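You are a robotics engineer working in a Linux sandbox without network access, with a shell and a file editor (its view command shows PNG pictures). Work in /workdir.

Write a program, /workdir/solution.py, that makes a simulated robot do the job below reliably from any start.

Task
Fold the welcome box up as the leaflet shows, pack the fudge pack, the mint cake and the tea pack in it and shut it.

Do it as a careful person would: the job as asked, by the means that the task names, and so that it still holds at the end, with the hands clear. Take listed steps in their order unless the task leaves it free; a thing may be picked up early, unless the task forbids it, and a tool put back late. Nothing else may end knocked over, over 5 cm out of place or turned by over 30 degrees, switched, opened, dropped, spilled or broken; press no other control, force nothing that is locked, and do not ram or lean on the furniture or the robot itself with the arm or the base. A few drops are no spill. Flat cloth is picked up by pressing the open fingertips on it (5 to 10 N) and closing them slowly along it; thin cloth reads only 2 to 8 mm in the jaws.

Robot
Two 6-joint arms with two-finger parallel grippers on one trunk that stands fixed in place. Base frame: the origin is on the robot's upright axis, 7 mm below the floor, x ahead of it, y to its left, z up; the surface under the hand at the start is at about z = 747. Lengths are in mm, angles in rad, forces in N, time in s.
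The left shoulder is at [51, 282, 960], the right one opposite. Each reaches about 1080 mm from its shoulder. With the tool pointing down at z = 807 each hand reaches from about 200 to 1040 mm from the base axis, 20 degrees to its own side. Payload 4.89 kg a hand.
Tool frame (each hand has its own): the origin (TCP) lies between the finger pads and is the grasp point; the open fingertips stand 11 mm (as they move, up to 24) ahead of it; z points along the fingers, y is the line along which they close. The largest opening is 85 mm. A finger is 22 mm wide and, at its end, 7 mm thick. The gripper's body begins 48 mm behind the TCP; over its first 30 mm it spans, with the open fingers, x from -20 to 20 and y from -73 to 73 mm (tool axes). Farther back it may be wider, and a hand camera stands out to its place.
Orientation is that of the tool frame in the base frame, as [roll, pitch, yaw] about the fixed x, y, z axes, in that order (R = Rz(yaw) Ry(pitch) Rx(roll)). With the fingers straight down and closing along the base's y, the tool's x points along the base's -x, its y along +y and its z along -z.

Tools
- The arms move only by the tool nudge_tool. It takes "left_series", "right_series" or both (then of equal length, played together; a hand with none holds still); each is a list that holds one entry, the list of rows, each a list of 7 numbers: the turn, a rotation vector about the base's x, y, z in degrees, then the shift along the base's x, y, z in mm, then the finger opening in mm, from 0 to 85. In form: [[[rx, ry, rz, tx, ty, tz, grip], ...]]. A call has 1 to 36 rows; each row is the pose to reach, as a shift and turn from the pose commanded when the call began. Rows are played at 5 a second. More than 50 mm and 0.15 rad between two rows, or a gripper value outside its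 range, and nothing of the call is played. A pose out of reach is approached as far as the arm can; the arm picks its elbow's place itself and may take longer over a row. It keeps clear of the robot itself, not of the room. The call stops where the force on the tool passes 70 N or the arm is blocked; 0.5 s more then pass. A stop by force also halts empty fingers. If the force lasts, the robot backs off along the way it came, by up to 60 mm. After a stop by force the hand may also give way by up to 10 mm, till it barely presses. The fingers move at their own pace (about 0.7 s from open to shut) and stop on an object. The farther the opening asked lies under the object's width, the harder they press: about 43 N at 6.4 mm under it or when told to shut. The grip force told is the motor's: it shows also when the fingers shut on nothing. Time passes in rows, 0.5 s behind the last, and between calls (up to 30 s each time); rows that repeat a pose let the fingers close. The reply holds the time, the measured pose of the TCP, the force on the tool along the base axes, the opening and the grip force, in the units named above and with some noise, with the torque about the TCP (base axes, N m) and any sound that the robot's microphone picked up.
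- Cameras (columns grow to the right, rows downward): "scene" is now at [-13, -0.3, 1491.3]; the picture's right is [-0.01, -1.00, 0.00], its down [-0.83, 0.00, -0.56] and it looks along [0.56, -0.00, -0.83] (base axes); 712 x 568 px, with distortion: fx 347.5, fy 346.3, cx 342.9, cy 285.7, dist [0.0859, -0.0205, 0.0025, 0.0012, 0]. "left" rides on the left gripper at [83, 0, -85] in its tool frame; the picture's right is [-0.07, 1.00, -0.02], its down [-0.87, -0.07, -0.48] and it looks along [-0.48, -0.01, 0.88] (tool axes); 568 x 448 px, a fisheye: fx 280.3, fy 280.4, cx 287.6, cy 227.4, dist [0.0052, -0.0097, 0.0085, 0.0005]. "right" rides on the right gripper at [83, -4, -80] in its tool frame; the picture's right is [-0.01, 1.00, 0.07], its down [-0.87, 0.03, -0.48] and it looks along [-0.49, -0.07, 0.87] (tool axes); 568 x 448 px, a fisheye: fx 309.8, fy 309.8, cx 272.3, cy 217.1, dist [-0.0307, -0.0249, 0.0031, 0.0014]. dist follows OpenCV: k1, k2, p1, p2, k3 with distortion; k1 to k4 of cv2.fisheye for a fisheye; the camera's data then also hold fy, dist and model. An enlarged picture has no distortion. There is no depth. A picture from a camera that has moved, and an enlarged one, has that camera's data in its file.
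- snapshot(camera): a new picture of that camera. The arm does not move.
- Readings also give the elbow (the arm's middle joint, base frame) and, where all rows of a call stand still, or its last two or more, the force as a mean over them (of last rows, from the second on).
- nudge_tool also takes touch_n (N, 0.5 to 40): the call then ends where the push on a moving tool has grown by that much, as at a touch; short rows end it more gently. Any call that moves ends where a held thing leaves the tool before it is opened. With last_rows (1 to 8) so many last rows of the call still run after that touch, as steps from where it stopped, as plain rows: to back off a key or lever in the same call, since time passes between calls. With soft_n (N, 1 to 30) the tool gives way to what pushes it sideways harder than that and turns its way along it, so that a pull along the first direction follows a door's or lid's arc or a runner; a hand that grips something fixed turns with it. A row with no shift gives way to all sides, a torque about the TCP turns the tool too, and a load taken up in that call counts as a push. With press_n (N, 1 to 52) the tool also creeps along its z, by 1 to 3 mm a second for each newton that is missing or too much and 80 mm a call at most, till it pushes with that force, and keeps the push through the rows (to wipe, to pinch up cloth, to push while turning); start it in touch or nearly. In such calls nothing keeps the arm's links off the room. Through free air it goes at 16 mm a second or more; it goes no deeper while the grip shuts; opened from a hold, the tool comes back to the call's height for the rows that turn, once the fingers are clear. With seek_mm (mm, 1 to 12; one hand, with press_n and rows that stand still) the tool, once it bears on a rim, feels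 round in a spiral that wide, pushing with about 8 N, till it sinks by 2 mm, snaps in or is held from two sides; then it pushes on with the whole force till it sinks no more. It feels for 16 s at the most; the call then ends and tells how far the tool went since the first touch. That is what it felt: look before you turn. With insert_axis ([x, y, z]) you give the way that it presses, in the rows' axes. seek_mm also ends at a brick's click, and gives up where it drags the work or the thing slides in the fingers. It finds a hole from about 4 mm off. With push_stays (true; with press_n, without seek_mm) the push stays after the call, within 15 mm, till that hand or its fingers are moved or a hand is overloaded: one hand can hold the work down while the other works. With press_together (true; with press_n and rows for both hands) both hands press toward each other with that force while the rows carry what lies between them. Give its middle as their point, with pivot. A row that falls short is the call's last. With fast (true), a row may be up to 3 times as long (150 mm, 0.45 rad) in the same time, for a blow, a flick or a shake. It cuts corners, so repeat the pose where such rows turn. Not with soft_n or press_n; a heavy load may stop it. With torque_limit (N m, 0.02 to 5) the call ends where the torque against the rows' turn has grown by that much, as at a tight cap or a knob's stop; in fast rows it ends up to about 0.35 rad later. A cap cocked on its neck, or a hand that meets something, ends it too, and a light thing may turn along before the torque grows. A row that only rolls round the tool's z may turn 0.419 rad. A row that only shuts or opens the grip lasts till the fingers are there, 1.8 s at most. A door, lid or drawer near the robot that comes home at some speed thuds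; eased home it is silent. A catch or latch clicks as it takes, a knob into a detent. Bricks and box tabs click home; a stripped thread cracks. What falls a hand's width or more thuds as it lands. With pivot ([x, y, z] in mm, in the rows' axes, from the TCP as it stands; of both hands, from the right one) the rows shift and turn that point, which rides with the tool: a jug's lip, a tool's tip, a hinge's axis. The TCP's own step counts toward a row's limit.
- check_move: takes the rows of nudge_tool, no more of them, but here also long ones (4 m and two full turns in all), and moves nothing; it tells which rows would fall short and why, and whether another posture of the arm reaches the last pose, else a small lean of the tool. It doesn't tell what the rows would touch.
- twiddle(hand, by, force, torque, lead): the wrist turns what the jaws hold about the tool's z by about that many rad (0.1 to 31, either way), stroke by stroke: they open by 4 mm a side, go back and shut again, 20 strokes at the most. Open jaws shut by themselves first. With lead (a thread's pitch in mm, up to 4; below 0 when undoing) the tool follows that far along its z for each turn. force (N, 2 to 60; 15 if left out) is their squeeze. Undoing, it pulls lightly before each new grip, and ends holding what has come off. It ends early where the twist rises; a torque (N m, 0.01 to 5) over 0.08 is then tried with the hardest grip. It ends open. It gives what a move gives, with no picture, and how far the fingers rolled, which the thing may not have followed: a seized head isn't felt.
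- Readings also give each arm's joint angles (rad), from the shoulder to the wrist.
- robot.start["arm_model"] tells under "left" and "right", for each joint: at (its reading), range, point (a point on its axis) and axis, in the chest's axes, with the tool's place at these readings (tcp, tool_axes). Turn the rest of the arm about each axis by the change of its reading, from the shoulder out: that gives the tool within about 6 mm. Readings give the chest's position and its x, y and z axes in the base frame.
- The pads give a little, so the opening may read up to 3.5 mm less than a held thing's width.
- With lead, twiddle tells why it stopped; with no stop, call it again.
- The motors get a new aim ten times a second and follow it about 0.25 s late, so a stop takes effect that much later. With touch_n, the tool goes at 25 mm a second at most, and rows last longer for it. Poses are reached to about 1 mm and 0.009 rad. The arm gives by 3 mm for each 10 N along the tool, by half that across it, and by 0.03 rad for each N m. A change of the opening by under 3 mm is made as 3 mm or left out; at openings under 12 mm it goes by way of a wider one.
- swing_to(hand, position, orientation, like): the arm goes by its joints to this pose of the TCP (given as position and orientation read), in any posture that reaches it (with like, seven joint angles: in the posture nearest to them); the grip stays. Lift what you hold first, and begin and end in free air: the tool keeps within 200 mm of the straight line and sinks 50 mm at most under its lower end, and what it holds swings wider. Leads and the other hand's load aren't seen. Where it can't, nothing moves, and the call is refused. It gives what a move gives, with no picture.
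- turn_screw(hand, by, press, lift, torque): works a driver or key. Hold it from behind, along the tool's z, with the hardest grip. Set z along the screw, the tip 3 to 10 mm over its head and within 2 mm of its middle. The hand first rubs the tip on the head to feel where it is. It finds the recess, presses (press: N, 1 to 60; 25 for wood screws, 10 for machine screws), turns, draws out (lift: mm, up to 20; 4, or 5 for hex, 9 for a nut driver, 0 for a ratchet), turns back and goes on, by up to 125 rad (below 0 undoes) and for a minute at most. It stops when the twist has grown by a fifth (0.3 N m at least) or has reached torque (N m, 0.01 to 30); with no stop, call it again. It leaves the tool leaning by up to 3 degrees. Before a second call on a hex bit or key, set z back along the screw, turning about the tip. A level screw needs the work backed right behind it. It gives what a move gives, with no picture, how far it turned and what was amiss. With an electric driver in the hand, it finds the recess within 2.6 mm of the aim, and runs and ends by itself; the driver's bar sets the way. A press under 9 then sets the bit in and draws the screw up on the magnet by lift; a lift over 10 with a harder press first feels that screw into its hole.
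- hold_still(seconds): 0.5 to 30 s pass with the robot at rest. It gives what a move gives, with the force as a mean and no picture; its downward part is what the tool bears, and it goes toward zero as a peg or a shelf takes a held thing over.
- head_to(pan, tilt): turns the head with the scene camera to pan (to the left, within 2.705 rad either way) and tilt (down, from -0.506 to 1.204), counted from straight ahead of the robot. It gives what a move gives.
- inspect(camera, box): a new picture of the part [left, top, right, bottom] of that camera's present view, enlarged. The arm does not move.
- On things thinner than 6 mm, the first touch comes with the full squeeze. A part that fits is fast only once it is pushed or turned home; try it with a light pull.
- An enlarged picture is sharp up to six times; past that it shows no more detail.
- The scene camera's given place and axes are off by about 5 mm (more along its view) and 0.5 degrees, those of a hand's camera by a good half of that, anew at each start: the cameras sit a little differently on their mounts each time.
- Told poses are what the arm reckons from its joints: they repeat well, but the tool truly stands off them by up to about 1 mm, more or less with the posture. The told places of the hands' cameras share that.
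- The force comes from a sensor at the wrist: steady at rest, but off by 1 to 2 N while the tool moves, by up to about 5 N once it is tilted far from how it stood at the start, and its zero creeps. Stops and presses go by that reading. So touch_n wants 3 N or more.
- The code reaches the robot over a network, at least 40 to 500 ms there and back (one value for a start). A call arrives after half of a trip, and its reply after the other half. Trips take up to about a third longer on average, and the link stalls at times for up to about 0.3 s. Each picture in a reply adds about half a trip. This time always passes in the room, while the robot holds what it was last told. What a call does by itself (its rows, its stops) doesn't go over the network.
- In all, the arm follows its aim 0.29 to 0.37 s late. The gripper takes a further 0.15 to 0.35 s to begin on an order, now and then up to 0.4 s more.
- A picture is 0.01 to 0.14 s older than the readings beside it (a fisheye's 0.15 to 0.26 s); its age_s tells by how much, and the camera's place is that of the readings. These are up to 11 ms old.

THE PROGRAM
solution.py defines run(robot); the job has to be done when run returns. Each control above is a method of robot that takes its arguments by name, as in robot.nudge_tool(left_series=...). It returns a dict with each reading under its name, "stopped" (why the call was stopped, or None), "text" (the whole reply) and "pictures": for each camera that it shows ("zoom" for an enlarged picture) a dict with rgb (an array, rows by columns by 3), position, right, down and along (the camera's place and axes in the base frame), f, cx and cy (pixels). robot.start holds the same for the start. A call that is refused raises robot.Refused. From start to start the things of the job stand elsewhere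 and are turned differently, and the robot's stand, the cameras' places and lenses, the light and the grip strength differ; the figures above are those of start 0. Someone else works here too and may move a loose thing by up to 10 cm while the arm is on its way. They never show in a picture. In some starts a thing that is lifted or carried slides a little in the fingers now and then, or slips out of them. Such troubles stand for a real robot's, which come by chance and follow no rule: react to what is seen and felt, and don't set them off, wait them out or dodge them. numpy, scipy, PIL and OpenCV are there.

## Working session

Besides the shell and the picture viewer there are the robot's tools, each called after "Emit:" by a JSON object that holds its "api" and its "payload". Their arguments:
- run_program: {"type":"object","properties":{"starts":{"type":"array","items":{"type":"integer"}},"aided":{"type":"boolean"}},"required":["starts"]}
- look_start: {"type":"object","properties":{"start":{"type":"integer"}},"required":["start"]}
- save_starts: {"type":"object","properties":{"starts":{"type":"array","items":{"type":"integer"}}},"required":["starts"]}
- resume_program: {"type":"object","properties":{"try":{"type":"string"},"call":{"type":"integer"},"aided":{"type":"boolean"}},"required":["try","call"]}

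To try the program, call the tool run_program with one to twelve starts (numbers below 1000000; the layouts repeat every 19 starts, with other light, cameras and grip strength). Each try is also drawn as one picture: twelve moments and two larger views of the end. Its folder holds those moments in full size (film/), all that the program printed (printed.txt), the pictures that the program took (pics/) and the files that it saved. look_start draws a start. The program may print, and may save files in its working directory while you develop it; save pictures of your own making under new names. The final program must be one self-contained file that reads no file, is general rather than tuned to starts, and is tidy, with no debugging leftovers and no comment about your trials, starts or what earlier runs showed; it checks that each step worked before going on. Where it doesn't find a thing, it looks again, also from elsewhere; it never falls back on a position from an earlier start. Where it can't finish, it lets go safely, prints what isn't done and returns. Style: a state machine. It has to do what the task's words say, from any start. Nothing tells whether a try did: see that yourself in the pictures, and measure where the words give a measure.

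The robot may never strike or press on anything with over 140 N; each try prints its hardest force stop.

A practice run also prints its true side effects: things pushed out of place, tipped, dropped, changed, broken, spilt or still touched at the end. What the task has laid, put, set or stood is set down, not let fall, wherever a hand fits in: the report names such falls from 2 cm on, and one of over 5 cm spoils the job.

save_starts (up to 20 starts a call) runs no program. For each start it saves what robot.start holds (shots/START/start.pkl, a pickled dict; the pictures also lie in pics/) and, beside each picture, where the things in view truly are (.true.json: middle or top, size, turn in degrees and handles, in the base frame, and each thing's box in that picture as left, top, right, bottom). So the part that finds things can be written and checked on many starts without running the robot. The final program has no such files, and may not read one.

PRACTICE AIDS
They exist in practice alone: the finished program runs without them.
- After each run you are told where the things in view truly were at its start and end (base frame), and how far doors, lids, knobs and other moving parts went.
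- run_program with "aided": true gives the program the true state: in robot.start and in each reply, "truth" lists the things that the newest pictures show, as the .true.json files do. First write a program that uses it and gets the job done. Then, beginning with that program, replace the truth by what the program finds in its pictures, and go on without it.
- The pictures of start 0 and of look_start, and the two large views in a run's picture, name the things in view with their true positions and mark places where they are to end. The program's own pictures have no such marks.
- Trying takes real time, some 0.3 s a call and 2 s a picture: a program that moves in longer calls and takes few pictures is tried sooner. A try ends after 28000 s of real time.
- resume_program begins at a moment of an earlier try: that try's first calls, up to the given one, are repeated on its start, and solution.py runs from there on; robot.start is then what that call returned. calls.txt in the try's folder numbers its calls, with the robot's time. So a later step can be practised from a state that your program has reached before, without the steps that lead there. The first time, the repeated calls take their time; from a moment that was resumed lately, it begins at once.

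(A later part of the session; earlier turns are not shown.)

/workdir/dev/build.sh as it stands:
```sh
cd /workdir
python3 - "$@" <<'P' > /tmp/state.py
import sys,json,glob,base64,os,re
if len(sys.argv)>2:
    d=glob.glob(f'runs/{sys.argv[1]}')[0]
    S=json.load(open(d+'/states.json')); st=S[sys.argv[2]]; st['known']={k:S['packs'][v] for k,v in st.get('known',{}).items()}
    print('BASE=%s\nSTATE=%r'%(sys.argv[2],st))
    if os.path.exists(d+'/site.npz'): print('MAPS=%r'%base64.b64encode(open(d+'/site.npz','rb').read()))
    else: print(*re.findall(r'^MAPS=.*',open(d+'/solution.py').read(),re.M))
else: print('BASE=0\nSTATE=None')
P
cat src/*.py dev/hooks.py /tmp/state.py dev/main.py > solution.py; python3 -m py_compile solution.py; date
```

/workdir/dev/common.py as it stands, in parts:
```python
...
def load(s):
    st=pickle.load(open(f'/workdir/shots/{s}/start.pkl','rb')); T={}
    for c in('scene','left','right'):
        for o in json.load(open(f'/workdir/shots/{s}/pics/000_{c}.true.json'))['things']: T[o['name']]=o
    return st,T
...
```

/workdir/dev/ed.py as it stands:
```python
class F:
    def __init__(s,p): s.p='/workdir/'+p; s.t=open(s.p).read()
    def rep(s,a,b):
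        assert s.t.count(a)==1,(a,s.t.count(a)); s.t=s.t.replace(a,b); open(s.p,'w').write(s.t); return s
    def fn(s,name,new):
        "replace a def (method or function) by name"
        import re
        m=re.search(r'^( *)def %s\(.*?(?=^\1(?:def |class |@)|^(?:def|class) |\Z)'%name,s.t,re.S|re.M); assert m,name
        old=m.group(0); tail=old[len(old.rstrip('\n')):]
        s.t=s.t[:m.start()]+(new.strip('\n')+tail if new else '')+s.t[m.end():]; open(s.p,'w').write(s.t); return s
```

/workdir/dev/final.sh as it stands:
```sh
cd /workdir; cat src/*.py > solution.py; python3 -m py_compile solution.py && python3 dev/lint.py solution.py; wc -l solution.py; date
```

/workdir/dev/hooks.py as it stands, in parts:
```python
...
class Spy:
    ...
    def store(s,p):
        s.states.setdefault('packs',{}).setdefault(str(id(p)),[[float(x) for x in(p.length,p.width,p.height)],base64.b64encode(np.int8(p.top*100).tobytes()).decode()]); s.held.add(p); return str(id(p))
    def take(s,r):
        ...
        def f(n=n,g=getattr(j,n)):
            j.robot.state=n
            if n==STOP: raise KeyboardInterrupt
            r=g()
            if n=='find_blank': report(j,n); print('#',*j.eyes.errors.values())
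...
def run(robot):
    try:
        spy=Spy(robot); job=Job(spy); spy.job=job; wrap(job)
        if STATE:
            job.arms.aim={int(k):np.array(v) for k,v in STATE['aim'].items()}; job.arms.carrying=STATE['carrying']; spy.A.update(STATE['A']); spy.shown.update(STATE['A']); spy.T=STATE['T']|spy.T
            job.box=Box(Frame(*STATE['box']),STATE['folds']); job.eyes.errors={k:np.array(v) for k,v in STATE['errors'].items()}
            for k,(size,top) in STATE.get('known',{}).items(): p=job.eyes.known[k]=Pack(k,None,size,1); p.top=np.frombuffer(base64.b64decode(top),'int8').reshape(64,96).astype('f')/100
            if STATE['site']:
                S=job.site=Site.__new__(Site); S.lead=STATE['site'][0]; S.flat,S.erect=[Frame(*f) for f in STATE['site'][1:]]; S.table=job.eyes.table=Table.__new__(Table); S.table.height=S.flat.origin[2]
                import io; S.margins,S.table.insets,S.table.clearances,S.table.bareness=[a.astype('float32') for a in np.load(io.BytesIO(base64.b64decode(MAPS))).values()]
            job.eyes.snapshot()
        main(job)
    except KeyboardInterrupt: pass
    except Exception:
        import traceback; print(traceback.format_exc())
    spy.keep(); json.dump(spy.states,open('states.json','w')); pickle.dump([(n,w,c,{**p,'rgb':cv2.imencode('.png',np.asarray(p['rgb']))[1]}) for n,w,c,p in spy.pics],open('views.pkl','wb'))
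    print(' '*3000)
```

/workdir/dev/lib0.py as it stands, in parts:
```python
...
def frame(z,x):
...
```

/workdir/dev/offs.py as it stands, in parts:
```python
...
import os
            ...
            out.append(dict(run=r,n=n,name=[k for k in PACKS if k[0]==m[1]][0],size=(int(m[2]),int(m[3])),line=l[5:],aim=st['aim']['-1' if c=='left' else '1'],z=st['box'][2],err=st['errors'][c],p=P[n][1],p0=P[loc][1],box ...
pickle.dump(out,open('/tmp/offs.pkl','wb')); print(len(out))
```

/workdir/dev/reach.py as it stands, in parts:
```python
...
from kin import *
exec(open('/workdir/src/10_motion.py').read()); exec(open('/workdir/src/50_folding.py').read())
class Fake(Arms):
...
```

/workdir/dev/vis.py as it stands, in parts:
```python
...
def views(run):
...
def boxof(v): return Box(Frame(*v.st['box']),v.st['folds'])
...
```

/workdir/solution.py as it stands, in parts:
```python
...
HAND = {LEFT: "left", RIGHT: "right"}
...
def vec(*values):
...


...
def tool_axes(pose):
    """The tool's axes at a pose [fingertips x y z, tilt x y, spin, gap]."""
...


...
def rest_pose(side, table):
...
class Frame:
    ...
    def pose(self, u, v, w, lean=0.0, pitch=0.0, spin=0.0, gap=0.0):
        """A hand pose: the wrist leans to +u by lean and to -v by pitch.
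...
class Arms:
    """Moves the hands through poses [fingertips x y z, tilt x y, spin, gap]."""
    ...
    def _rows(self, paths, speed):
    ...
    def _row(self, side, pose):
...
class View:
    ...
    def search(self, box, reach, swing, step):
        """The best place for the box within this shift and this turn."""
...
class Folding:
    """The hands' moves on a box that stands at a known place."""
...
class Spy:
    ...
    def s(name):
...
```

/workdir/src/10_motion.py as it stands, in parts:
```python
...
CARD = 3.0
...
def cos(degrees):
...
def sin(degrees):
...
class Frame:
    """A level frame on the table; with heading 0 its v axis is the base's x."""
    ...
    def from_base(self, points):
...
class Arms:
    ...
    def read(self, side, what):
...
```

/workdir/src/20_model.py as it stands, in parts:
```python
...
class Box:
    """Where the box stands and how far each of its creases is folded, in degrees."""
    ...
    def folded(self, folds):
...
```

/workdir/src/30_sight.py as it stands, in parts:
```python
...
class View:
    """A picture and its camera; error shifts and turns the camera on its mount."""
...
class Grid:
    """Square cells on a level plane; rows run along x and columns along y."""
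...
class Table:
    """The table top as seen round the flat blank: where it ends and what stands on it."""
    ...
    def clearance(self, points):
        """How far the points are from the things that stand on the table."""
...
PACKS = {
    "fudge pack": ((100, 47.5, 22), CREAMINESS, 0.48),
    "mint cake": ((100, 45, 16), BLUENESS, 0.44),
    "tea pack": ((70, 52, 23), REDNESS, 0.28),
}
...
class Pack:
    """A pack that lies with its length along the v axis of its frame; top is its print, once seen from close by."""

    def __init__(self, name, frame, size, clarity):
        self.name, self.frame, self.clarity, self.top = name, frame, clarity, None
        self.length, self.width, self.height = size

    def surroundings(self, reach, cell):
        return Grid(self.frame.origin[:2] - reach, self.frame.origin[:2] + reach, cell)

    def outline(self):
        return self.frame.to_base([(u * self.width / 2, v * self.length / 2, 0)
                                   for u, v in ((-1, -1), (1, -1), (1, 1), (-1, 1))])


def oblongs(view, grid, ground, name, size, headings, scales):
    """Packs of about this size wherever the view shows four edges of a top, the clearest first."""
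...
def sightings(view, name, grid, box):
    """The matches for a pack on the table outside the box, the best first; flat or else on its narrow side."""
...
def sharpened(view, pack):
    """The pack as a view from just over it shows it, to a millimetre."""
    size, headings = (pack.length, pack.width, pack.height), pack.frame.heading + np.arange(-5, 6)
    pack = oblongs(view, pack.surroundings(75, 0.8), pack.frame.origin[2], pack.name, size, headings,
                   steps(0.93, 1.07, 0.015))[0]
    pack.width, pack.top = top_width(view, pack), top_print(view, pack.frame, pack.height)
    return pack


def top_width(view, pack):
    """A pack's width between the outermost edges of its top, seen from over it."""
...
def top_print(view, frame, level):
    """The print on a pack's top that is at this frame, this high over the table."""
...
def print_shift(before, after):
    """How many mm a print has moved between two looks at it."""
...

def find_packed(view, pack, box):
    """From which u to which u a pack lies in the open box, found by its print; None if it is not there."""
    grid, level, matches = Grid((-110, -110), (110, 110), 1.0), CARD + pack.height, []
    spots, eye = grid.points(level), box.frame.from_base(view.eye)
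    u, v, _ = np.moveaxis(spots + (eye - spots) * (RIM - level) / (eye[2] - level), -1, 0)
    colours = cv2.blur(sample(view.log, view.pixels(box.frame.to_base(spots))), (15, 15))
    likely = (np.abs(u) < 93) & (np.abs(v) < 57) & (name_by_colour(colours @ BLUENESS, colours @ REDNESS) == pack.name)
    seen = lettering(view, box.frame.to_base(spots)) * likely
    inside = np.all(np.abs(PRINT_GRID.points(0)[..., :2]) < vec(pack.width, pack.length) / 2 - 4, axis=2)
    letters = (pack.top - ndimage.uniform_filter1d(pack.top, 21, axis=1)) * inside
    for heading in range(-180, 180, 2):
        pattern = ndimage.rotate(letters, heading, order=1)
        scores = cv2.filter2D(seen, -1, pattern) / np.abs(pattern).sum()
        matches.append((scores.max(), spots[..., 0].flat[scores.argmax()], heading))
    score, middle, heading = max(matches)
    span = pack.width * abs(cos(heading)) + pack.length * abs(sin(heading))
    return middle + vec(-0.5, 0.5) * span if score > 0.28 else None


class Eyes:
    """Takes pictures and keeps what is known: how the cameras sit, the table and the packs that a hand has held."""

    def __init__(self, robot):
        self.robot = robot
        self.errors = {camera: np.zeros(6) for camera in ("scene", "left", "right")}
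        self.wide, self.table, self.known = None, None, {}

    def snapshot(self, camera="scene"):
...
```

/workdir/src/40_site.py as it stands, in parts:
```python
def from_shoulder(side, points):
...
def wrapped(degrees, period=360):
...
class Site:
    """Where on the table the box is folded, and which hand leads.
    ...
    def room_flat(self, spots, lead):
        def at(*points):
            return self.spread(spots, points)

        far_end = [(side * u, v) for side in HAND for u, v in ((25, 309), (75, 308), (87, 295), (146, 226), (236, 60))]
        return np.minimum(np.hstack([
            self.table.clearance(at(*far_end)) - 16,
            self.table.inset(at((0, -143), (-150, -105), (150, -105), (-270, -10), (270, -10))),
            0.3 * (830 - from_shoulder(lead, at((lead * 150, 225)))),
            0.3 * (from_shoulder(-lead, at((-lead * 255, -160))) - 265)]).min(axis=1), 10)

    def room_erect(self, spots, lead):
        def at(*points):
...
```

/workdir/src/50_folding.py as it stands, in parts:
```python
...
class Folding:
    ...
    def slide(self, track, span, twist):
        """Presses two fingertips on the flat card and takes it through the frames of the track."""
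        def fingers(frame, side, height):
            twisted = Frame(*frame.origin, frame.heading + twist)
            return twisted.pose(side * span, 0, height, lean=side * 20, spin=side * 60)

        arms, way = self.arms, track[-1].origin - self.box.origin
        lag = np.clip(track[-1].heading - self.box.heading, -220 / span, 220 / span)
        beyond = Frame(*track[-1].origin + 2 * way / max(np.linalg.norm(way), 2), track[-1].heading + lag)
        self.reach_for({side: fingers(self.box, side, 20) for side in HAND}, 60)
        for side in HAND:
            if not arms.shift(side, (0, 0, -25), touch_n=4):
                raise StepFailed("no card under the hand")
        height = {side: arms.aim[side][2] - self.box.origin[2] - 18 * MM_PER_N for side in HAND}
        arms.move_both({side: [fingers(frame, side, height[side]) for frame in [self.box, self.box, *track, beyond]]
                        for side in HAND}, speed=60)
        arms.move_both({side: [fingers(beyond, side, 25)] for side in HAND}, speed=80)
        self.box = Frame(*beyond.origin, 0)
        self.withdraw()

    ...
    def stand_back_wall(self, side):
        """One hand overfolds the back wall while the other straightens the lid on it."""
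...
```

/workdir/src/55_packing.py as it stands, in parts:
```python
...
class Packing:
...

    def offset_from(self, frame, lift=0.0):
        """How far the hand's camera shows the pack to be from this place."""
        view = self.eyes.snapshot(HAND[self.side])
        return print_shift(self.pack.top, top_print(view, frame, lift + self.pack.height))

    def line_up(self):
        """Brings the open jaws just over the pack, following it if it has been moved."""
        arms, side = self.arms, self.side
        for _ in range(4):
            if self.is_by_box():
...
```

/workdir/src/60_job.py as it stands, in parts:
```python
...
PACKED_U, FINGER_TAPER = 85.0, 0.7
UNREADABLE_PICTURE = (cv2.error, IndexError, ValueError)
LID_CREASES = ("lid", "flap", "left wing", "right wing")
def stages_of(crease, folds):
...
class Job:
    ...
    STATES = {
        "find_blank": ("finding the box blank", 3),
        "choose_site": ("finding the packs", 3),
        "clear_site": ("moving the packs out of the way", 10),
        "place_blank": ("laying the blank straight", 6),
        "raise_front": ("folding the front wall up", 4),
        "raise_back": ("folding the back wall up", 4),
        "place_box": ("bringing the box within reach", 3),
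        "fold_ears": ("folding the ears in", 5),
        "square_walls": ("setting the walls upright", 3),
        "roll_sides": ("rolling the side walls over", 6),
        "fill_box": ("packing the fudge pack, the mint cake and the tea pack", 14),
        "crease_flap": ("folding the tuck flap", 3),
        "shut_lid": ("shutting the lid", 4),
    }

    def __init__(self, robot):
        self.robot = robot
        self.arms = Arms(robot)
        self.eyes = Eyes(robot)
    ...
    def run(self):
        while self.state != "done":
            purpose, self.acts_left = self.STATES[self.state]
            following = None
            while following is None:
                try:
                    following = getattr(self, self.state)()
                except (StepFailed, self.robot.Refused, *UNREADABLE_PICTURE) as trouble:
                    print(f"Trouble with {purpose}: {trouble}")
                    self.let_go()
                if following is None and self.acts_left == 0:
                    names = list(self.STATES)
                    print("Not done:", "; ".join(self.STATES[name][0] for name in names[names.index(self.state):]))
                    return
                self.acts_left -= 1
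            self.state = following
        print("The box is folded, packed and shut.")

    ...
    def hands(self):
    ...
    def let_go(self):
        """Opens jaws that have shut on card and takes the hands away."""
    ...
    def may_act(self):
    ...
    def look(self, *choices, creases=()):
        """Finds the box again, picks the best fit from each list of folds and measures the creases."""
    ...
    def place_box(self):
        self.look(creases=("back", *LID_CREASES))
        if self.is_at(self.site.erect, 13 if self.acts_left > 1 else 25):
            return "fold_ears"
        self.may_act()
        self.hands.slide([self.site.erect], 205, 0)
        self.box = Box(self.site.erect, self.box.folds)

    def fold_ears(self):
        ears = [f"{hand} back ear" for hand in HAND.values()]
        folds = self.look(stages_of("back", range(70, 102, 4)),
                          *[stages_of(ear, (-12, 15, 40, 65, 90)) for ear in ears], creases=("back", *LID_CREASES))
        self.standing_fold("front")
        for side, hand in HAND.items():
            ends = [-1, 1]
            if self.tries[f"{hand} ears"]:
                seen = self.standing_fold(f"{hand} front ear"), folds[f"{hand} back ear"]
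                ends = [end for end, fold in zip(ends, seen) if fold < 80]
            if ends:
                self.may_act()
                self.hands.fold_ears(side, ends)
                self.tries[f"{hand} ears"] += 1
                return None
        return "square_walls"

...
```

```bash
cd /workdir
cat > /tmp/e.py <<'E'
exec(open('dev/ed.py').read())
F('src/40_site.py').rep('''            0.3 * (from_shoulder(-lead, at((-lead * 255, -160))) - 265)]).min(axis=1), 10)
''','''            0.3 * (from_shoulder(-lead, helper_wrist) - 250),
            0.3 * (helper_wrist[..., 0] - 226)]).min(axis=1), 10)
''').rep('''        return np.minimum(np.hstack([
            self.table.clearance(at(*far_end))''','''        helper_wrist = at(*[(-lead * u, -194) for u in (88, 170, 250)])
        return np.minimum(np.hstack([
            self.table.clearance(at(*far_end))''')
j=F('src/60_job.py')
j.rep('''        "fold_ears": (''','''        "straighten_lid": ("setting the lid upright", 2),
        "fold_ears": (''').rep('''else 25):
            return "fold_ears"''','''else 25):
            return "straighten_lid"''').rep('''    def fold_ears(self):
''','''    def straighten_lid(self):
        """A lid that leans forward would be in the way of the side walls and of the packing hand."""
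        if self.look(stages_of("back", range(70, 102, 4)), creases=("back", *LID_CREASES))["lid"] < 6:
            return "fold_ears"
        self.may_act()
        self.hands.stand_back_wall(self.site.lead)
        self.box = self.box.folded({"lid": 0})

    def fold_ears(self):
''').rep('''                    self.let_go()
                if following is None and self.acts_left == 0:
''','''                    troubles[str(trouble)] += 1
                    self.let_go()
                if following is None and (self.acts_left == 0 or SAME_TROUBLE_LIMIT in troubles.values()):
''').rep('''            following = None
''','''            following, troubles = None, Counter()
''').rep('UNREADABLE_PICTURE = ','SAME_TROUBLE_LIMIT = 4\nUNREADABLE_PICTURE = ')
E
python3 /tmp/e.py; cat > dev/sites.py <<'E'
exec(open('/workdir/dev/vis.py').read())
import os
out=[]
def add(tag,v,box,ps):
    S=Site(Table(v,box,ps),box.frame,ps); sp=lambda f:np.array([[*f.origin[:2],f.heading]])
    out.append((int(tag.split('t')[-1])%19,S.lead,*sp(S.flat)[0].astype(int).tolist(),*sp(S.erect)[0].astype(int).tolist(),int(S.room_flat(sp(S.flat),S.lead)[0]),int(S.room_erect(sp(S.erect),S.lead)[0])))
for d in sorted(glob.glob('/workdir/runs/0[6-9]*/site.npz')):
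    d=os.path.dirname(d); S=json.load(open(d+'/states.json'))
    if d.split('/')[-1]<'063': continue
    for n,w,c,p in pickle.load(open(d+'/views.pkl','rb')):
        st=S[str(n-1)]
        if st['state']=='choose_site':
            v=View({**p,'rgb':cv2.imdecode(p['rgb'],1)},np.array(st['errors']['scene'])); box=Box(Frame(*st['box'])); T=st['T']
            add(d,v,box,[Pack(k,Frame(*T[k]['centre'][:2],st['box'][2],wrapped(T[k]['yaw'],180)),T[k]['size'],1) for k in PACKS]); break
out=sorted(set(out)); pickle.dump(out,open('/tmp/sites.pkl','wb'))
for l in range(19): print(l,*[' '.join(map(str,o[1:]))+' |' for o in out if o[0]==l])
E
python3 dev/sites.py
```

```text
Traceback (most recent call last):
  File "/workdir/dev/sites.py", line 8, in <module>
    d=os.path.dirname(d); S=json.load(open(d+'/states.json'))
                                      ~~~~^^^^^^^^^^^^^^^^^^
FileNotFoundError: [Errno 2] No such file or directory: '/workdir/runs/070_start20/states.json'
```

```bash
cd /workdir && sed -i "s|    d=os.path.dirname(d); S=json.load(open(d+'/states.json'))|    d=os.path.dirname(d)\n    if not os.path.exists(d+'/states.json'): continue\n    S=json.load(open(d+'/states.json'))|" dev/sites.py && python3 dev/sites.py
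```

```text
0 1 455 -20 -9 570 0 0 10 10 |
1 -1 405 80 18 555 40 3 6 4 |
2 -1 440 60 9 570 60 6 10 8 |
3 1 515 40 3 575 40 0 10 8 |
4 1 550 -20 3 570 -20 0 10 10 | 1 555 -20 3 570 -20 0 10 10 |
5 1 440 -140 -9 580 -80 -9 10 9 |
6 1 645 -40 -12 645 -20 -15 10 10 |
7 1 585 -40 -3 570 -20 0 10 10 |
8 1 570 0 0 570 0 0 10 10 |
9 1 590 20 -3 590 20 -3 9 9 |
10 -1 420 160 18 565 40 3 10 8 | -1 425 160 15 565 40 3 9 8 |
11 1 435 -100 -9 560 -20 0 9 8 |
12 -1 395 80 18 540 40 0 2 2 |
13 1 595 20 -6 595 20 -6 10 10 |
14 1 690 -160 -18 690 -160 -18 9 9 |
15 1 590 20 -3 600 40 -6 9 8 |
16 1 550 20 3 570 0 0 10 10 |
17 1 400 -20 -18 545 -20 0 5 3 |
18 1 580 20 -3 580 20 -3 10 10 |
```

```bash
cd /workdir && cat > dev/dry.py <<'E'


class Fake(Arms):
    def __init__(s,z): s.aim={k:rest_pose(k,z) for k in HAND}; s.log={k:[] for k in HAND}; s.tag=''
    def move_both(s,paths,speed=220,**o):
        rows=s._rows(paths,220)
        for k in paths: s.log[k]+=[(s.tag,r[k]) for r in rows]
        s.aim.update(rows[-1]); return o.get('touch_n')==4
    def measured(s,k): return s.aim[k]
    def read(s,k,w): return 3.0
    def wait(s,t): pass
def run(robot):
    arms=Arms(robot); z=740; arms.move_both({k:[vec(*arms.aim[k][:2],1055,*arms.aim[k][3:]),rest_pose(k,z)] for k in HAND})
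    for l,lead,*S in SITES:
        a=Fake(z); dx=-10 if S[0]<560 else 10
        h=Folding(a,Frame(S[0]+dx,S[1],z,S[2]),lambda:0)
        def do(n,*x): a.tag=n; getattr(h,n)(*x)
        do('hold_for_front_wall'); do('pry_front_wall'); do('stand_front_wall',161); do('withdraw'); do('pry_lid',lead); do('lift_back_wall',lead); do('stand_back_wall',lead)
        dx=-10 if S[3]<600 else 10; e=Frame(S[3]+dx,S[4],z,S[5]); do('slide',[e],205,0); h=Folding(a,e,lambda:0); do('stand_back_wall',lead)
        for k in HAND: do('fold_ears',k,[-1,1])
        do('hold_floor',-lead,e.pose(lead*225,20,60,spin=lead*90),22); do('square_front_wall',lead); do('square_back_wall',lead); do('withdraw')
        for k in HAND:
            do('hold_floor',-k,e.pose(k*252,0,30,spin=k*90),33)
            for n in('pry_side_wall','lift_side_wall','crease_rim','roll_side_wall','seat_rim'): do(n,k)
            do('withdraw')
        do('crease_flap',lead); do('withdraw'); do('fold_wings',lead,{-1:0,1:0},0); do('tuck_flap',-lead); do('press_lid'); do('reopen_lid',-lead)
        bad=[]
        for k in HAND:
            keep=[]
            for t,p in a.log[k]:
                w=p[:3]-260*tool_axes(p)[:,2]
                if not keep or np.linalg.norm(w-keep[-1][2])>28 or abs(p[5]-keep[-1][1][5])>25: keep.append((t,p,w))
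            for i in range(0,len(keep),34):
                c=keep[i:i+34]
                try: t=robot.check_move(**{HAND[k]+'_series':[[arms._row(k,p) for _,p,_ in c]]})['text']
                except robot.Refused as x: bad.append('R'); continue
                if 'every row' not in t:
                    r=int(re.search(r'row (\d+)',t)[1])-1; bad.append('%s %s %s %s'%(HAND[k],c[r][0],c[r][2].astype(int),re.search(r'\(row \d+: (.*?mm)',t)[1][-40:]))
        print(l,lead,S[:6],*bad)
E
(cat src/*.py dev/dry.py; python3 -c "
import pickle;print('SITES=',pickle.load(open('/tmp/sites.pkl','rb')))") > solution.py
```

```text
(no output)
```

Emit:
{"api": "run_program", "payload": {"starts": [0], "aided": true}}

```text
start 0: the program ran to its end; ended at 116 s after 625 calls; force stops 0; side effects: none; picture: runs/082_start0/film.png
truly, at the start (base frame, mm): welcome box middle [429.0, -17.0, 749.0], turned -107.0 degrees; fudge pack middle [436.0, 345.0, 758.0], turned -34.0 degrees; welcome box inside top [433.0, -18.0, 750.0], turned -107.0 degrees; mint cake middle [633.0, -325.0, 755.0], turned 140.0 degrees; tea pack middle [504.0, -369.0, 759.0], turned 72.0 degrees; welcome box left inner wall middle [490.0, 178.0, 749.0], turned to 0.0 degrees (shut 90.0, open 0.0); welcome box left back ear middle [557.0, 78.0, 749.0], turned to 0.0 degrees (shut 90.0, open 0.0); welcome box left lid wing middle [645.0, 37.0, 749.0], turned to 0.0 degrees (shut 90.0, open 0.0); welcome box left wall top middle [479.0, 145.0, 749.0], turned to 0.0 degrees (shut 90.0, open 0.0); welcome box right lid wing middle [577.0, -184.0, 749.0], turned to 0.0 degrees (shut 90.0, open 0.0); welcome box left outer wall middle [469.0, 112.0, 749.0], turned to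 0.0 degrees (shut 90.0, open 0.0); welcome box right back ear middle [481.0, -168.0, 749.0], turned to 0.0 degrees (shut 90.0, open 0.0); masking tape middle [874.0, 433.0, 759.0], turned -77.0 degrees; box leaflet middle [906.0, -10.0, 880.0], turned -89.0 degrees; welcome box right inner wall middle [368.0, -212.0, 749.0], turned to 0.0 degrees (shut 90.0, open 0.0); welcome box right wall top middle [379.0, -179.0, 749.0], turned to 0.0 degrees (shut 90.0, open 0.0)
truly, at the end (base frame, mm): welcome box middle [429.0, -17.0, 749.0], turned -107.0 degrees; fudge pack middle [436.0, 345.0, 758.0], turned -34.0 degrees; welcome box inside top [433.0, -18.0, 750.0], turned -107.0 degrees; mint cake middle [633.0, -325.0, 755.0], turned 140.0 degrees; tea pack middle [504.0, -369.0, 759.0], turned 72.0 degrees; welcome box right inner wall middle [368.0, -212.0, 749.0], turned to 0.0 degrees (shut 90.0, open 0.0); welcome box right wall top middle [379.0, -179.0, 749.0], turned to 0.0 degrees (shut 90.0, open 0.0); welcome box left inner wall middle [490.0, 178.0, 749.0], turned to 0.0 degrees (shut 90.0, open 0.0); welcome box right back ear middle [481.0, -168.0, 749.0], turned to 0.0 degrees (shut 90.0, open 0.0); welcome box right outer wall middle [389.0, -146.0, 749.0], turned to 0.0 degrees (shut 90.0, open 0.0); welcome box left wall top middle [479.0, 145.0, 749.0], turned to 0.0 degrees (shut 90.0, open 0.0); welcome box right lid wing middle [577.0, -184.0, 749.0], turned to 0.0 degrees (shut 90.0, open 0.0); welcome box left front ear middle [377.0, 134.0, 749.0], turned to -0.0 degrees (shut 90.0, open 0.0); welcome box left outer wall middle [469.0, 112.0, 749.0], turned to 0.0 degrees (shut 90.0, open 0.0); welcome box right front ear middle [301.0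, -112.0, 749.0], turned to -0.0 degrees (shut 90.0, open 0.0)
truly, parts that move: welcome box left inner wall turns from 90 (shut) to 0 (open) degrees: 0 at the start, 0 to 0 on the way, 0 at the end; welcome box left back ear turns from 90 (shut) to 0 (open) degrees: 0 at the start, 0 to 0 on the way, 0 at the end; welcome box left lid wing turns from 90 (shut) to 0 (open) degrees: 0 at the start, 0 to 0 on the way, 0 at the end; welcome box left wall top turns from 90 (shut) to 0 (open) degrees: 0 at the start, 0 to 0 on the way, 0 at the end; welcome box right lid wing turns from 90 (shut) to 0 (open) degrees: 0 at the start, 0 to 0 on the way, 0 at the end; welcome box left outer wall turns from 90 (shut) to 0 (open) degrees: 0 at the start, 0 to 0 on the way, 0 at the end; welcome box right back ear turns from 90 (shut) to 0 (open) degrees: 0 at the start, 0 to 0 on the way, 0 at the end; welcome box right inner wall turns from 90 (shut) to 0 (open) degrees: 0 at the start, 0 to 0 on the way, 0 at the end
0 1 [455, -20, -9, 570, 0, 0]
1 -1 [405, 80, 18, 555, 40, 3] left slide [ 304  359 1044] d meet the robot's body; short by 9.0 mm
2 -1 [440, 60, 9, 570, 60, 6]
3 1 [515, 40, 3, 575, 40, 0]
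4 1 [550, -20, 3, 570, -20, 0]
4 1 [555, -20, 3, 570, -20, 0]
5 1 [440, -140, -9, 580, -80, -9]
6 1 [645, -40, -12, 645, -20, -15]
7 1 [585, -40, -3, 570, -20, 0]
8 1 [570, 0, 0, 570, 0, 0]
9 1 [590, 20, -3, 590, 20, -3]
10 -1 [420, 160, 18, 565, 40, 3] left slide [ 319  439 1004]  meet the robot's body; short by 25.0 mm
10 -1 [425, 160, 15, 565, 40, 3]
11 1 [435, -100, -9, 560, -20, 0]
12 -1 [395, 80, 18, 540, 40, 0] left slide [ 294  359 1044]  meet the robot's body; short by 19.0 mm
13 1 [595, 20, -6, 595, 20, -6]
14 1 [690, -160, -18, 690, -160, -18]
15 1 [590, 20, -3, 600, 40, -6]
16 1 [550, 20, 3, 570, 0, 0]
17 1 [400, -20, -18, 545, -20, 0] right slide [ 299 -299 1004]  meet the robot's body; short by 29.0 mm
18 1 [580, 20, -3, 580, 20, -3]
```

```bash
cd /workdir; cat > /tmp/e.py <<'E'
exec(open('dev/ed.py').read())
F('src/50_folding.py').rep('twisted.pose(side * span, 0, height, lean=side * 20, spin=side * 60)','twisted.pose(side * span, 0, height, lean=side * 20, pitch=pitch, spin=side * 60)').rep('''        lag = np.clip(track''','''        pitch = np.interp(self.box.origin[0], [430, 500], [-10, 0])
        lag = np.clip(track''')
E
python3 /tmp/e.py; grep -n "straighten_lid\|SAME_TROUBLE\|helper_wrist" src/*.py | cut -c1-120
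cat > /tmp/p.py <<'E'
import sys; sys.path.insert(0,'/workdir/dev')
from vis import *
import os
D=pickle.load(open('/tmp/offs.pkl','rb')); R=[]
def V(p,e): return View({**p,'rgb':cv2.imdecode(p['rgb'],1)},np.array(e))
src=open('/workdir/src/30_sight.py').read(); fp=src[src.index('def find_packed'):src.index('class Eyes')].replace('return middle + vec(-0.5, 0.5) * span if score > 0.28 else None','return score,middle'); exec(fp)
runs={}
for d in D:
    a=d['aim']; f=Frame(a[0],a[1],d['z'],a[5]); lift=84 if a[2]-d['z']>70 else 0; h=PACKS[d['name']][0][2]; e=runs.setdefault(d['run'],{}).setdefault(d['name'],{}); e['size']=(*d['size'],h)
    if not lift: e['view']=(d['p0'],d['err'],f,h)
    else: e['hand']=(d['p'],d['err'],f,h+84)
for r,P in list(runs.items())[int(sys.argv[1])::2]:
    d='/workdir/runs/'+r; S=json.load(open(d+'/states.json')); last=None
    for n,w,c,p in pickle.load(open(d+'/views.pkl','rb')):
        st=S.get(str(n)) or S[str(n-1)]
        if c!='zoom' or w!='look' or st['state'] not in('fill_box','crease_flap') or not all(k in st['T'] for k in PACKS): continue
        box=Box(Frame(*st['box']),st['folds']); t={k:box.frame.from_base(st['T'][k]['centre']) for k in PACKS}; ins={k:abs(x[0])<95 and abs(x[1])<60 for k,x in t.items()}
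        if ins==last or sum(ins.values())in(0,2): continue
        last=ins; v=V(p,st['errors']['scene'])
        for k,e in P.items():
            if 'hand' not in e: continue
            s=[]
            for kind in('view','hand'):
                pk=Pack(k,None,e['size'],1); pk.top=top_print(V(*e[kind][:2]),*e[kind][2:]); sc,m=find_packed(v,pk,box); s+=[sc,m-t[k][0]]
            R.append((r,k,ins[k],*s))
pickle.dump(R,open('/tmp/P%s.pkl'%sys.argv[1],'wb'))
E
ls /tmp/offs.pkl || python3 dev/offs.py; (python3 /tmp/p.py 0 & python3 /tmp/p.py 1; wait); python3 -c "
import pickle,numpy as np
np.set_printoptions(precision=2,suppress=True)
R=pickle.load(open('/tmp/P0.pkl','rb'))+pickle.load(open('/tmp/P1.pkl','rb'))
for k in('fudge pack','mint cake','tea pack'):
  for i in(1,0):
    A=[r[3:] for r in R if r[1]==k and r[2]==i]
    if A: print(k,i,len(A),*np.percentile(A,(0,10,50,90,100),axis=0).T[::2-i])
"
```

```text
src/40_site.py:67:        helper_wrist = at(*[(-lead * u, -194) for u in (88, 170, 250)])
src/40_site.py:72:            0.3 * (from_shoulder(-lead, helper_wrist) - 250),
src/40_site.py:73:            0.3 * (helper_wrist[..., 0] - 226)]).min(axis=1), 10)
src/60_job.py:5:SAME_TROUBLE_LIMIT = 4
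src/60_job.py:30:        "straighten_lid": ("setting the lid upright", 2),
src/60_job.py:58:                if following is None and (self.acts_left == 0 or SAME_TROUBLE_LIMIT in troubles.values(
src/60_job.py:273:            return "straighten_lid"
src/60_job.py:278:    def straighten_lid(self):
/tmp/offs.pkl
fudge pack 1 59 [0.53 0.56 0.63 0.7  0.77] [-2.71 -1.53 -0.09  1.02  1.56] [0.38 0.45 0.54 0.58 0.62] [-2.28 -1.21  0.2   1.63  2.56]
mint cake 1 27 [0.44 0.5  0.61 0.67 0.7 ] [-2.27 -1.61 -0.45  0.79  1.69] [0.37 0.41 0.48 0.51 0.55] [-1.84 -1.14 -0.31  1.13  1.68]
mint cake 0 29 [0. 0. 0. 0. 0.] [0. 0. 0. 0. 0.]
tea pack 1 28 [0.5  0.71 0.78 0.82 0.83] [-2.21 -1.12 -0.06  1.15  1.88] [0.58 0.66 0.74 0.78 0.82] [-1.91 -1.58  0.38  1.36  2.55]
tea pack 0 27 [0. 0. 0. 0. 0.] [0. 0. 0. 0. 0.]
```

```bash
cd /workdir && cat > /tmp/e.py <<'E'
exec(open('dev/ed.py').read())
s=F('src/30_sight.py')
s.rep('; top is its print, once seen from close by."""','; prints are its top, as seen from close by."""').rep('self.clarity, self.top = name, frame, clarity, None','self.clarity, self.prints = name, frame, clarity, []')
s.rep('pack.width, pack.top = top_width(view, pack), top_print(view, pack.frame, pack.height)','pack.width, pack.prints = top_width(view, pack), [top_print(view, pack.frame, pack.height)]')
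s.rep('''def find_packed(view''','''def outline_shift(view, pack, frame, lift):
    """How many mm a pack's outline is from this frame, this high over the table."""
    middle = frame.origin[:2]
    found = oblongs(view, Grid(middle - 90, middle + 90, 1.5), frame.origin[2] + lift, pack.name,
                    (pack.length, pack.width, pack.height), frame.heading + vec(-3, 0, 3), (0.97, 1.0, 1.03))
    return np.linalg.norm(found[0].frame.origin[:2] - middle) if found else np.inf


def find_packed(view''')
a=s.t.index('    letters = (pack.top'); b=s.t.index('class Eyes')
s.rep(s.t[a:b],'''
    def match(top, heading):
        pattern = ndimage.rotate((top - ndimage.uniform_filter1d(top, 21, axis=1)) * inside, heading, order=1)
        scores = cv2.filter2D(seen, -1, pattern) / np.abs(pattern).sum()
        return scores.max(), spots[..., 0].flat[scores.argmax()], heading

    for top in pack.prints:
        score, middle, turned = max(match(top, heading) for heading in range(-180, 180, 2))
        if score > 0.28:
            return middle + vec(-0.5, 0.5) * (pack.width * abs(cos(turned)) + pack.length * abs(sin(turned)))
    return None


''').rep('grid, level, matches = Grid((-110, -110), (110, 110), 1.0), CARD + pack.height, []','grid, level = Grid((-110, -110), (110, 110), 1.0), CARD + pack.height')
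F('src/55_packing.py').fn('offset_from','''    def offset_from(self, frame, lift=0.0):
        """How far the hand's camera shows the pack to be from this place; glare may hide its print."""
        view, pack = self.eyes.snapshot(HAND[self.side]), self.pack
        seen = top_print(view, frame, lift + pack.height)
        offset = min(outline_shift(view, pack, frame, lift), *(print_shift(top, seen) for top in pack.prints))
        if offset < 4:
            pack.prints.append(seen)
        return offset
''')
F('dev/hooks.py').rep('np.int8(p.top*100)','np.int8(p.prints[0]*100)').rep("p.top=np.frombuffer(base64.b64decode(top),'int8').reshape(64,96).astype('f')/100","p.prints=[np.frombuffer(base64.b64decode(top),'int8').reshape(64,96).astype('f')/100]")
E
python3 /tmp/e.py; grep -n "\.top\b" src/*.py; sh dev/final.sh
cat > /tmp/q.py <<'E'
import sys; sys.path.insert(0,'/workdir/dev')
from vis import *
V=views('076_start194'); L=[v for v in V.values() if v.who=='locate']; Z=[v for v in V.values() if v.cam=='zoom'][-3]
for h in L:
    for k in PACKS:
        c=np.array(h.st['T'][k]['centre'][:2])
        if np.linalg.norm(c-h.eye[:2])<120:
            pk=sharpened(h,sightings(h,k,Grid(c-100,c+100,2),boxof(h))[0]); print(k,outline_shift(h,pk,pk.frame,0),find_packed(Z,pk,boxof(Z)))
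E
python3 /tmp/q.py; sh dev/build.sh 081_start219 141
```

```text
long 0 max 120
1903 solution.py
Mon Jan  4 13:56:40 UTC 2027
tea pack 1.5 [-25.3  29.3]
fudge pack 0.0 [-91.1 -38.9]
fudge pack 0.0 [-88.2 -39.8]
mint cake 0.0 [37.8 86.2]
tea pack 1.5 [-25.6  31.6]
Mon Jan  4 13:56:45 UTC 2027
```

Emit:
{"api": "resume_program", "payload": {"try": "081_start219", "call": 141, "aided": true}}

```text
start 219: the program ran to its end; ended at 914 s after 247 calls; force stops 0; side effects: none; picture: runs/083_start219/film.png
truly, at the start (base frame, mm): welcome box middle [482.0, 160.0, 738.0], turned -15.0 degrees; fudge pack middle [434.0, -350.0, 747.0], turned 134.0 degrees; welcome box inside top [483.0, 164.0, 739.0], turned -15.0 degrees; mint cake middle [298.0, 336.0, 744.0], turned 85.0 degrees; tea pack middle [584.0, -104.0, 747.0], turned 150.0 degrees; welcome box tuck flap middle [553.0, 430.0, 738.0], turned to -0.0 degrees (shut 90.0, open 0.0); welcome box right lid wing middle [642.0, 315.0, 738.0], turned to 0.0 degrees (shut 90.0, open 0.0); welcome box lid middle [530.0, 343.0, 738.0], turned to -0.0 degrees (shut 90.0, open 0.0); welcome box right front ear middle [583.0, 36.0, 738.0], turned to -0.0 degrees (shut 90.0, open 0.0); welcome box back wall middle [506.0, 252.0, 738.0], turned to -0.0 degrees (shut 90.0, open 0.0); welcome box right back ear middle [630.0, 218.0, 738.0], turned to 0.0 degrees (shut 90.0, open 0.0); welcome box left lid wing middle [419.0, 374.0, 738.0], turned to 0.0 degrees (shut 90.0, open 0.0); box leaflet middle [865.0, 78.0, 869.0], turned -85.0 degrees; welcome box right inner wall middle [680.0, 108.0, 738.0], turned to 0.0 degrees (shut 90.0, open 0.0); welcome box front wall middle [458.0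, 68.0, 738.0], turned to 0.0 degrees (shut 90.0, open 0.0); welcome box right wall top middle [646.0, 117.0, 738.0], turned to 0.0 degrees (shut 90.0, open 0.0)
truly, at the end (base frame, mm): welcome box middle [561.0, 26.0, 738.0], turned -90.0 degrees; fudge pack middle [560.0, -36.0, 750.0], turned -180.0 degrees; mint cake middle [563.0, 91.0, 747.0], turned -3.0 degrees; tea pack middle [561.0, 30.0, 750.0], turned -180.0 degrees; welcome box left wall top middle [561.0, 126.0, 801.0], turned to 84.9 degrees (shut 90.0, open 0.0); welcome box left front ear middle [525.0, 126.0, 768.0], turned to 89.6 degrees (shut 90.0, open 0.0); welcome box left outer wall middle [561.0, 129.0, 770.0], turned to 89.6 degrees (shut 90.0, open 0.0); welcome box left lid wing middle [561.0, 118.0, 776.0], turned to 89.0 degrees (shut 90.0, open 0.0); welcome box left inner wall middle [561.0, 122.0, 770.0], turned to 94.4 degrees (shut 90.0, open 0.0); welcome box right wall top middle [561.0, -74.0, 801.0], turned to 85.6 degrees (shut 90.0, open 0.0); welcome box right front ear middle [526.0, -74.0, 768.0], turned to 89.6 degrees (shut 90.0, open 0.0)
truly, parts that move: welcome box tuck flap turns from 90 (shut) to 0 (open) degrees: -0 at the start, -3.8 to 108.2 on the way, 89.6 at the end; welcome box right lid wing turns from 90 (shut) to 0 (open) degrees: 0 at the start, 0 to 95.8 on the way, 89 at the end; welcome box lid turns from 90 (shut) to 0 (open) degrees: -0 at the start, -24.6 to 90 on the way, 90 at the end; welcome box right front ear turns from 90 (shut) to 0 (open) degrees: -0 at the start, -33.2 to 165.7 on the way, 89.6 at the end; welcome box back wall turns from 90 (shut) to 0 (open) degrees: -0 at the start, -0 to 148.6 on the way, 91.2 at the end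; welcome box right back ear turns from 90 (shut) to 0 (open) degrees: 0 at the start, -30.5 to 158.7 on the way, 89.6 at the end; welcome box left lid wing turns from 90 (shut) to 0 (open) degrees: 0 at the start, 0 to 97.4 on the way, 89 at the end; welcome box right inner wall turns from 90 (shut) to 0 (open) degrees: 0 at the start, -0.2 to 109.1 on the way, 93.8 at the end
```

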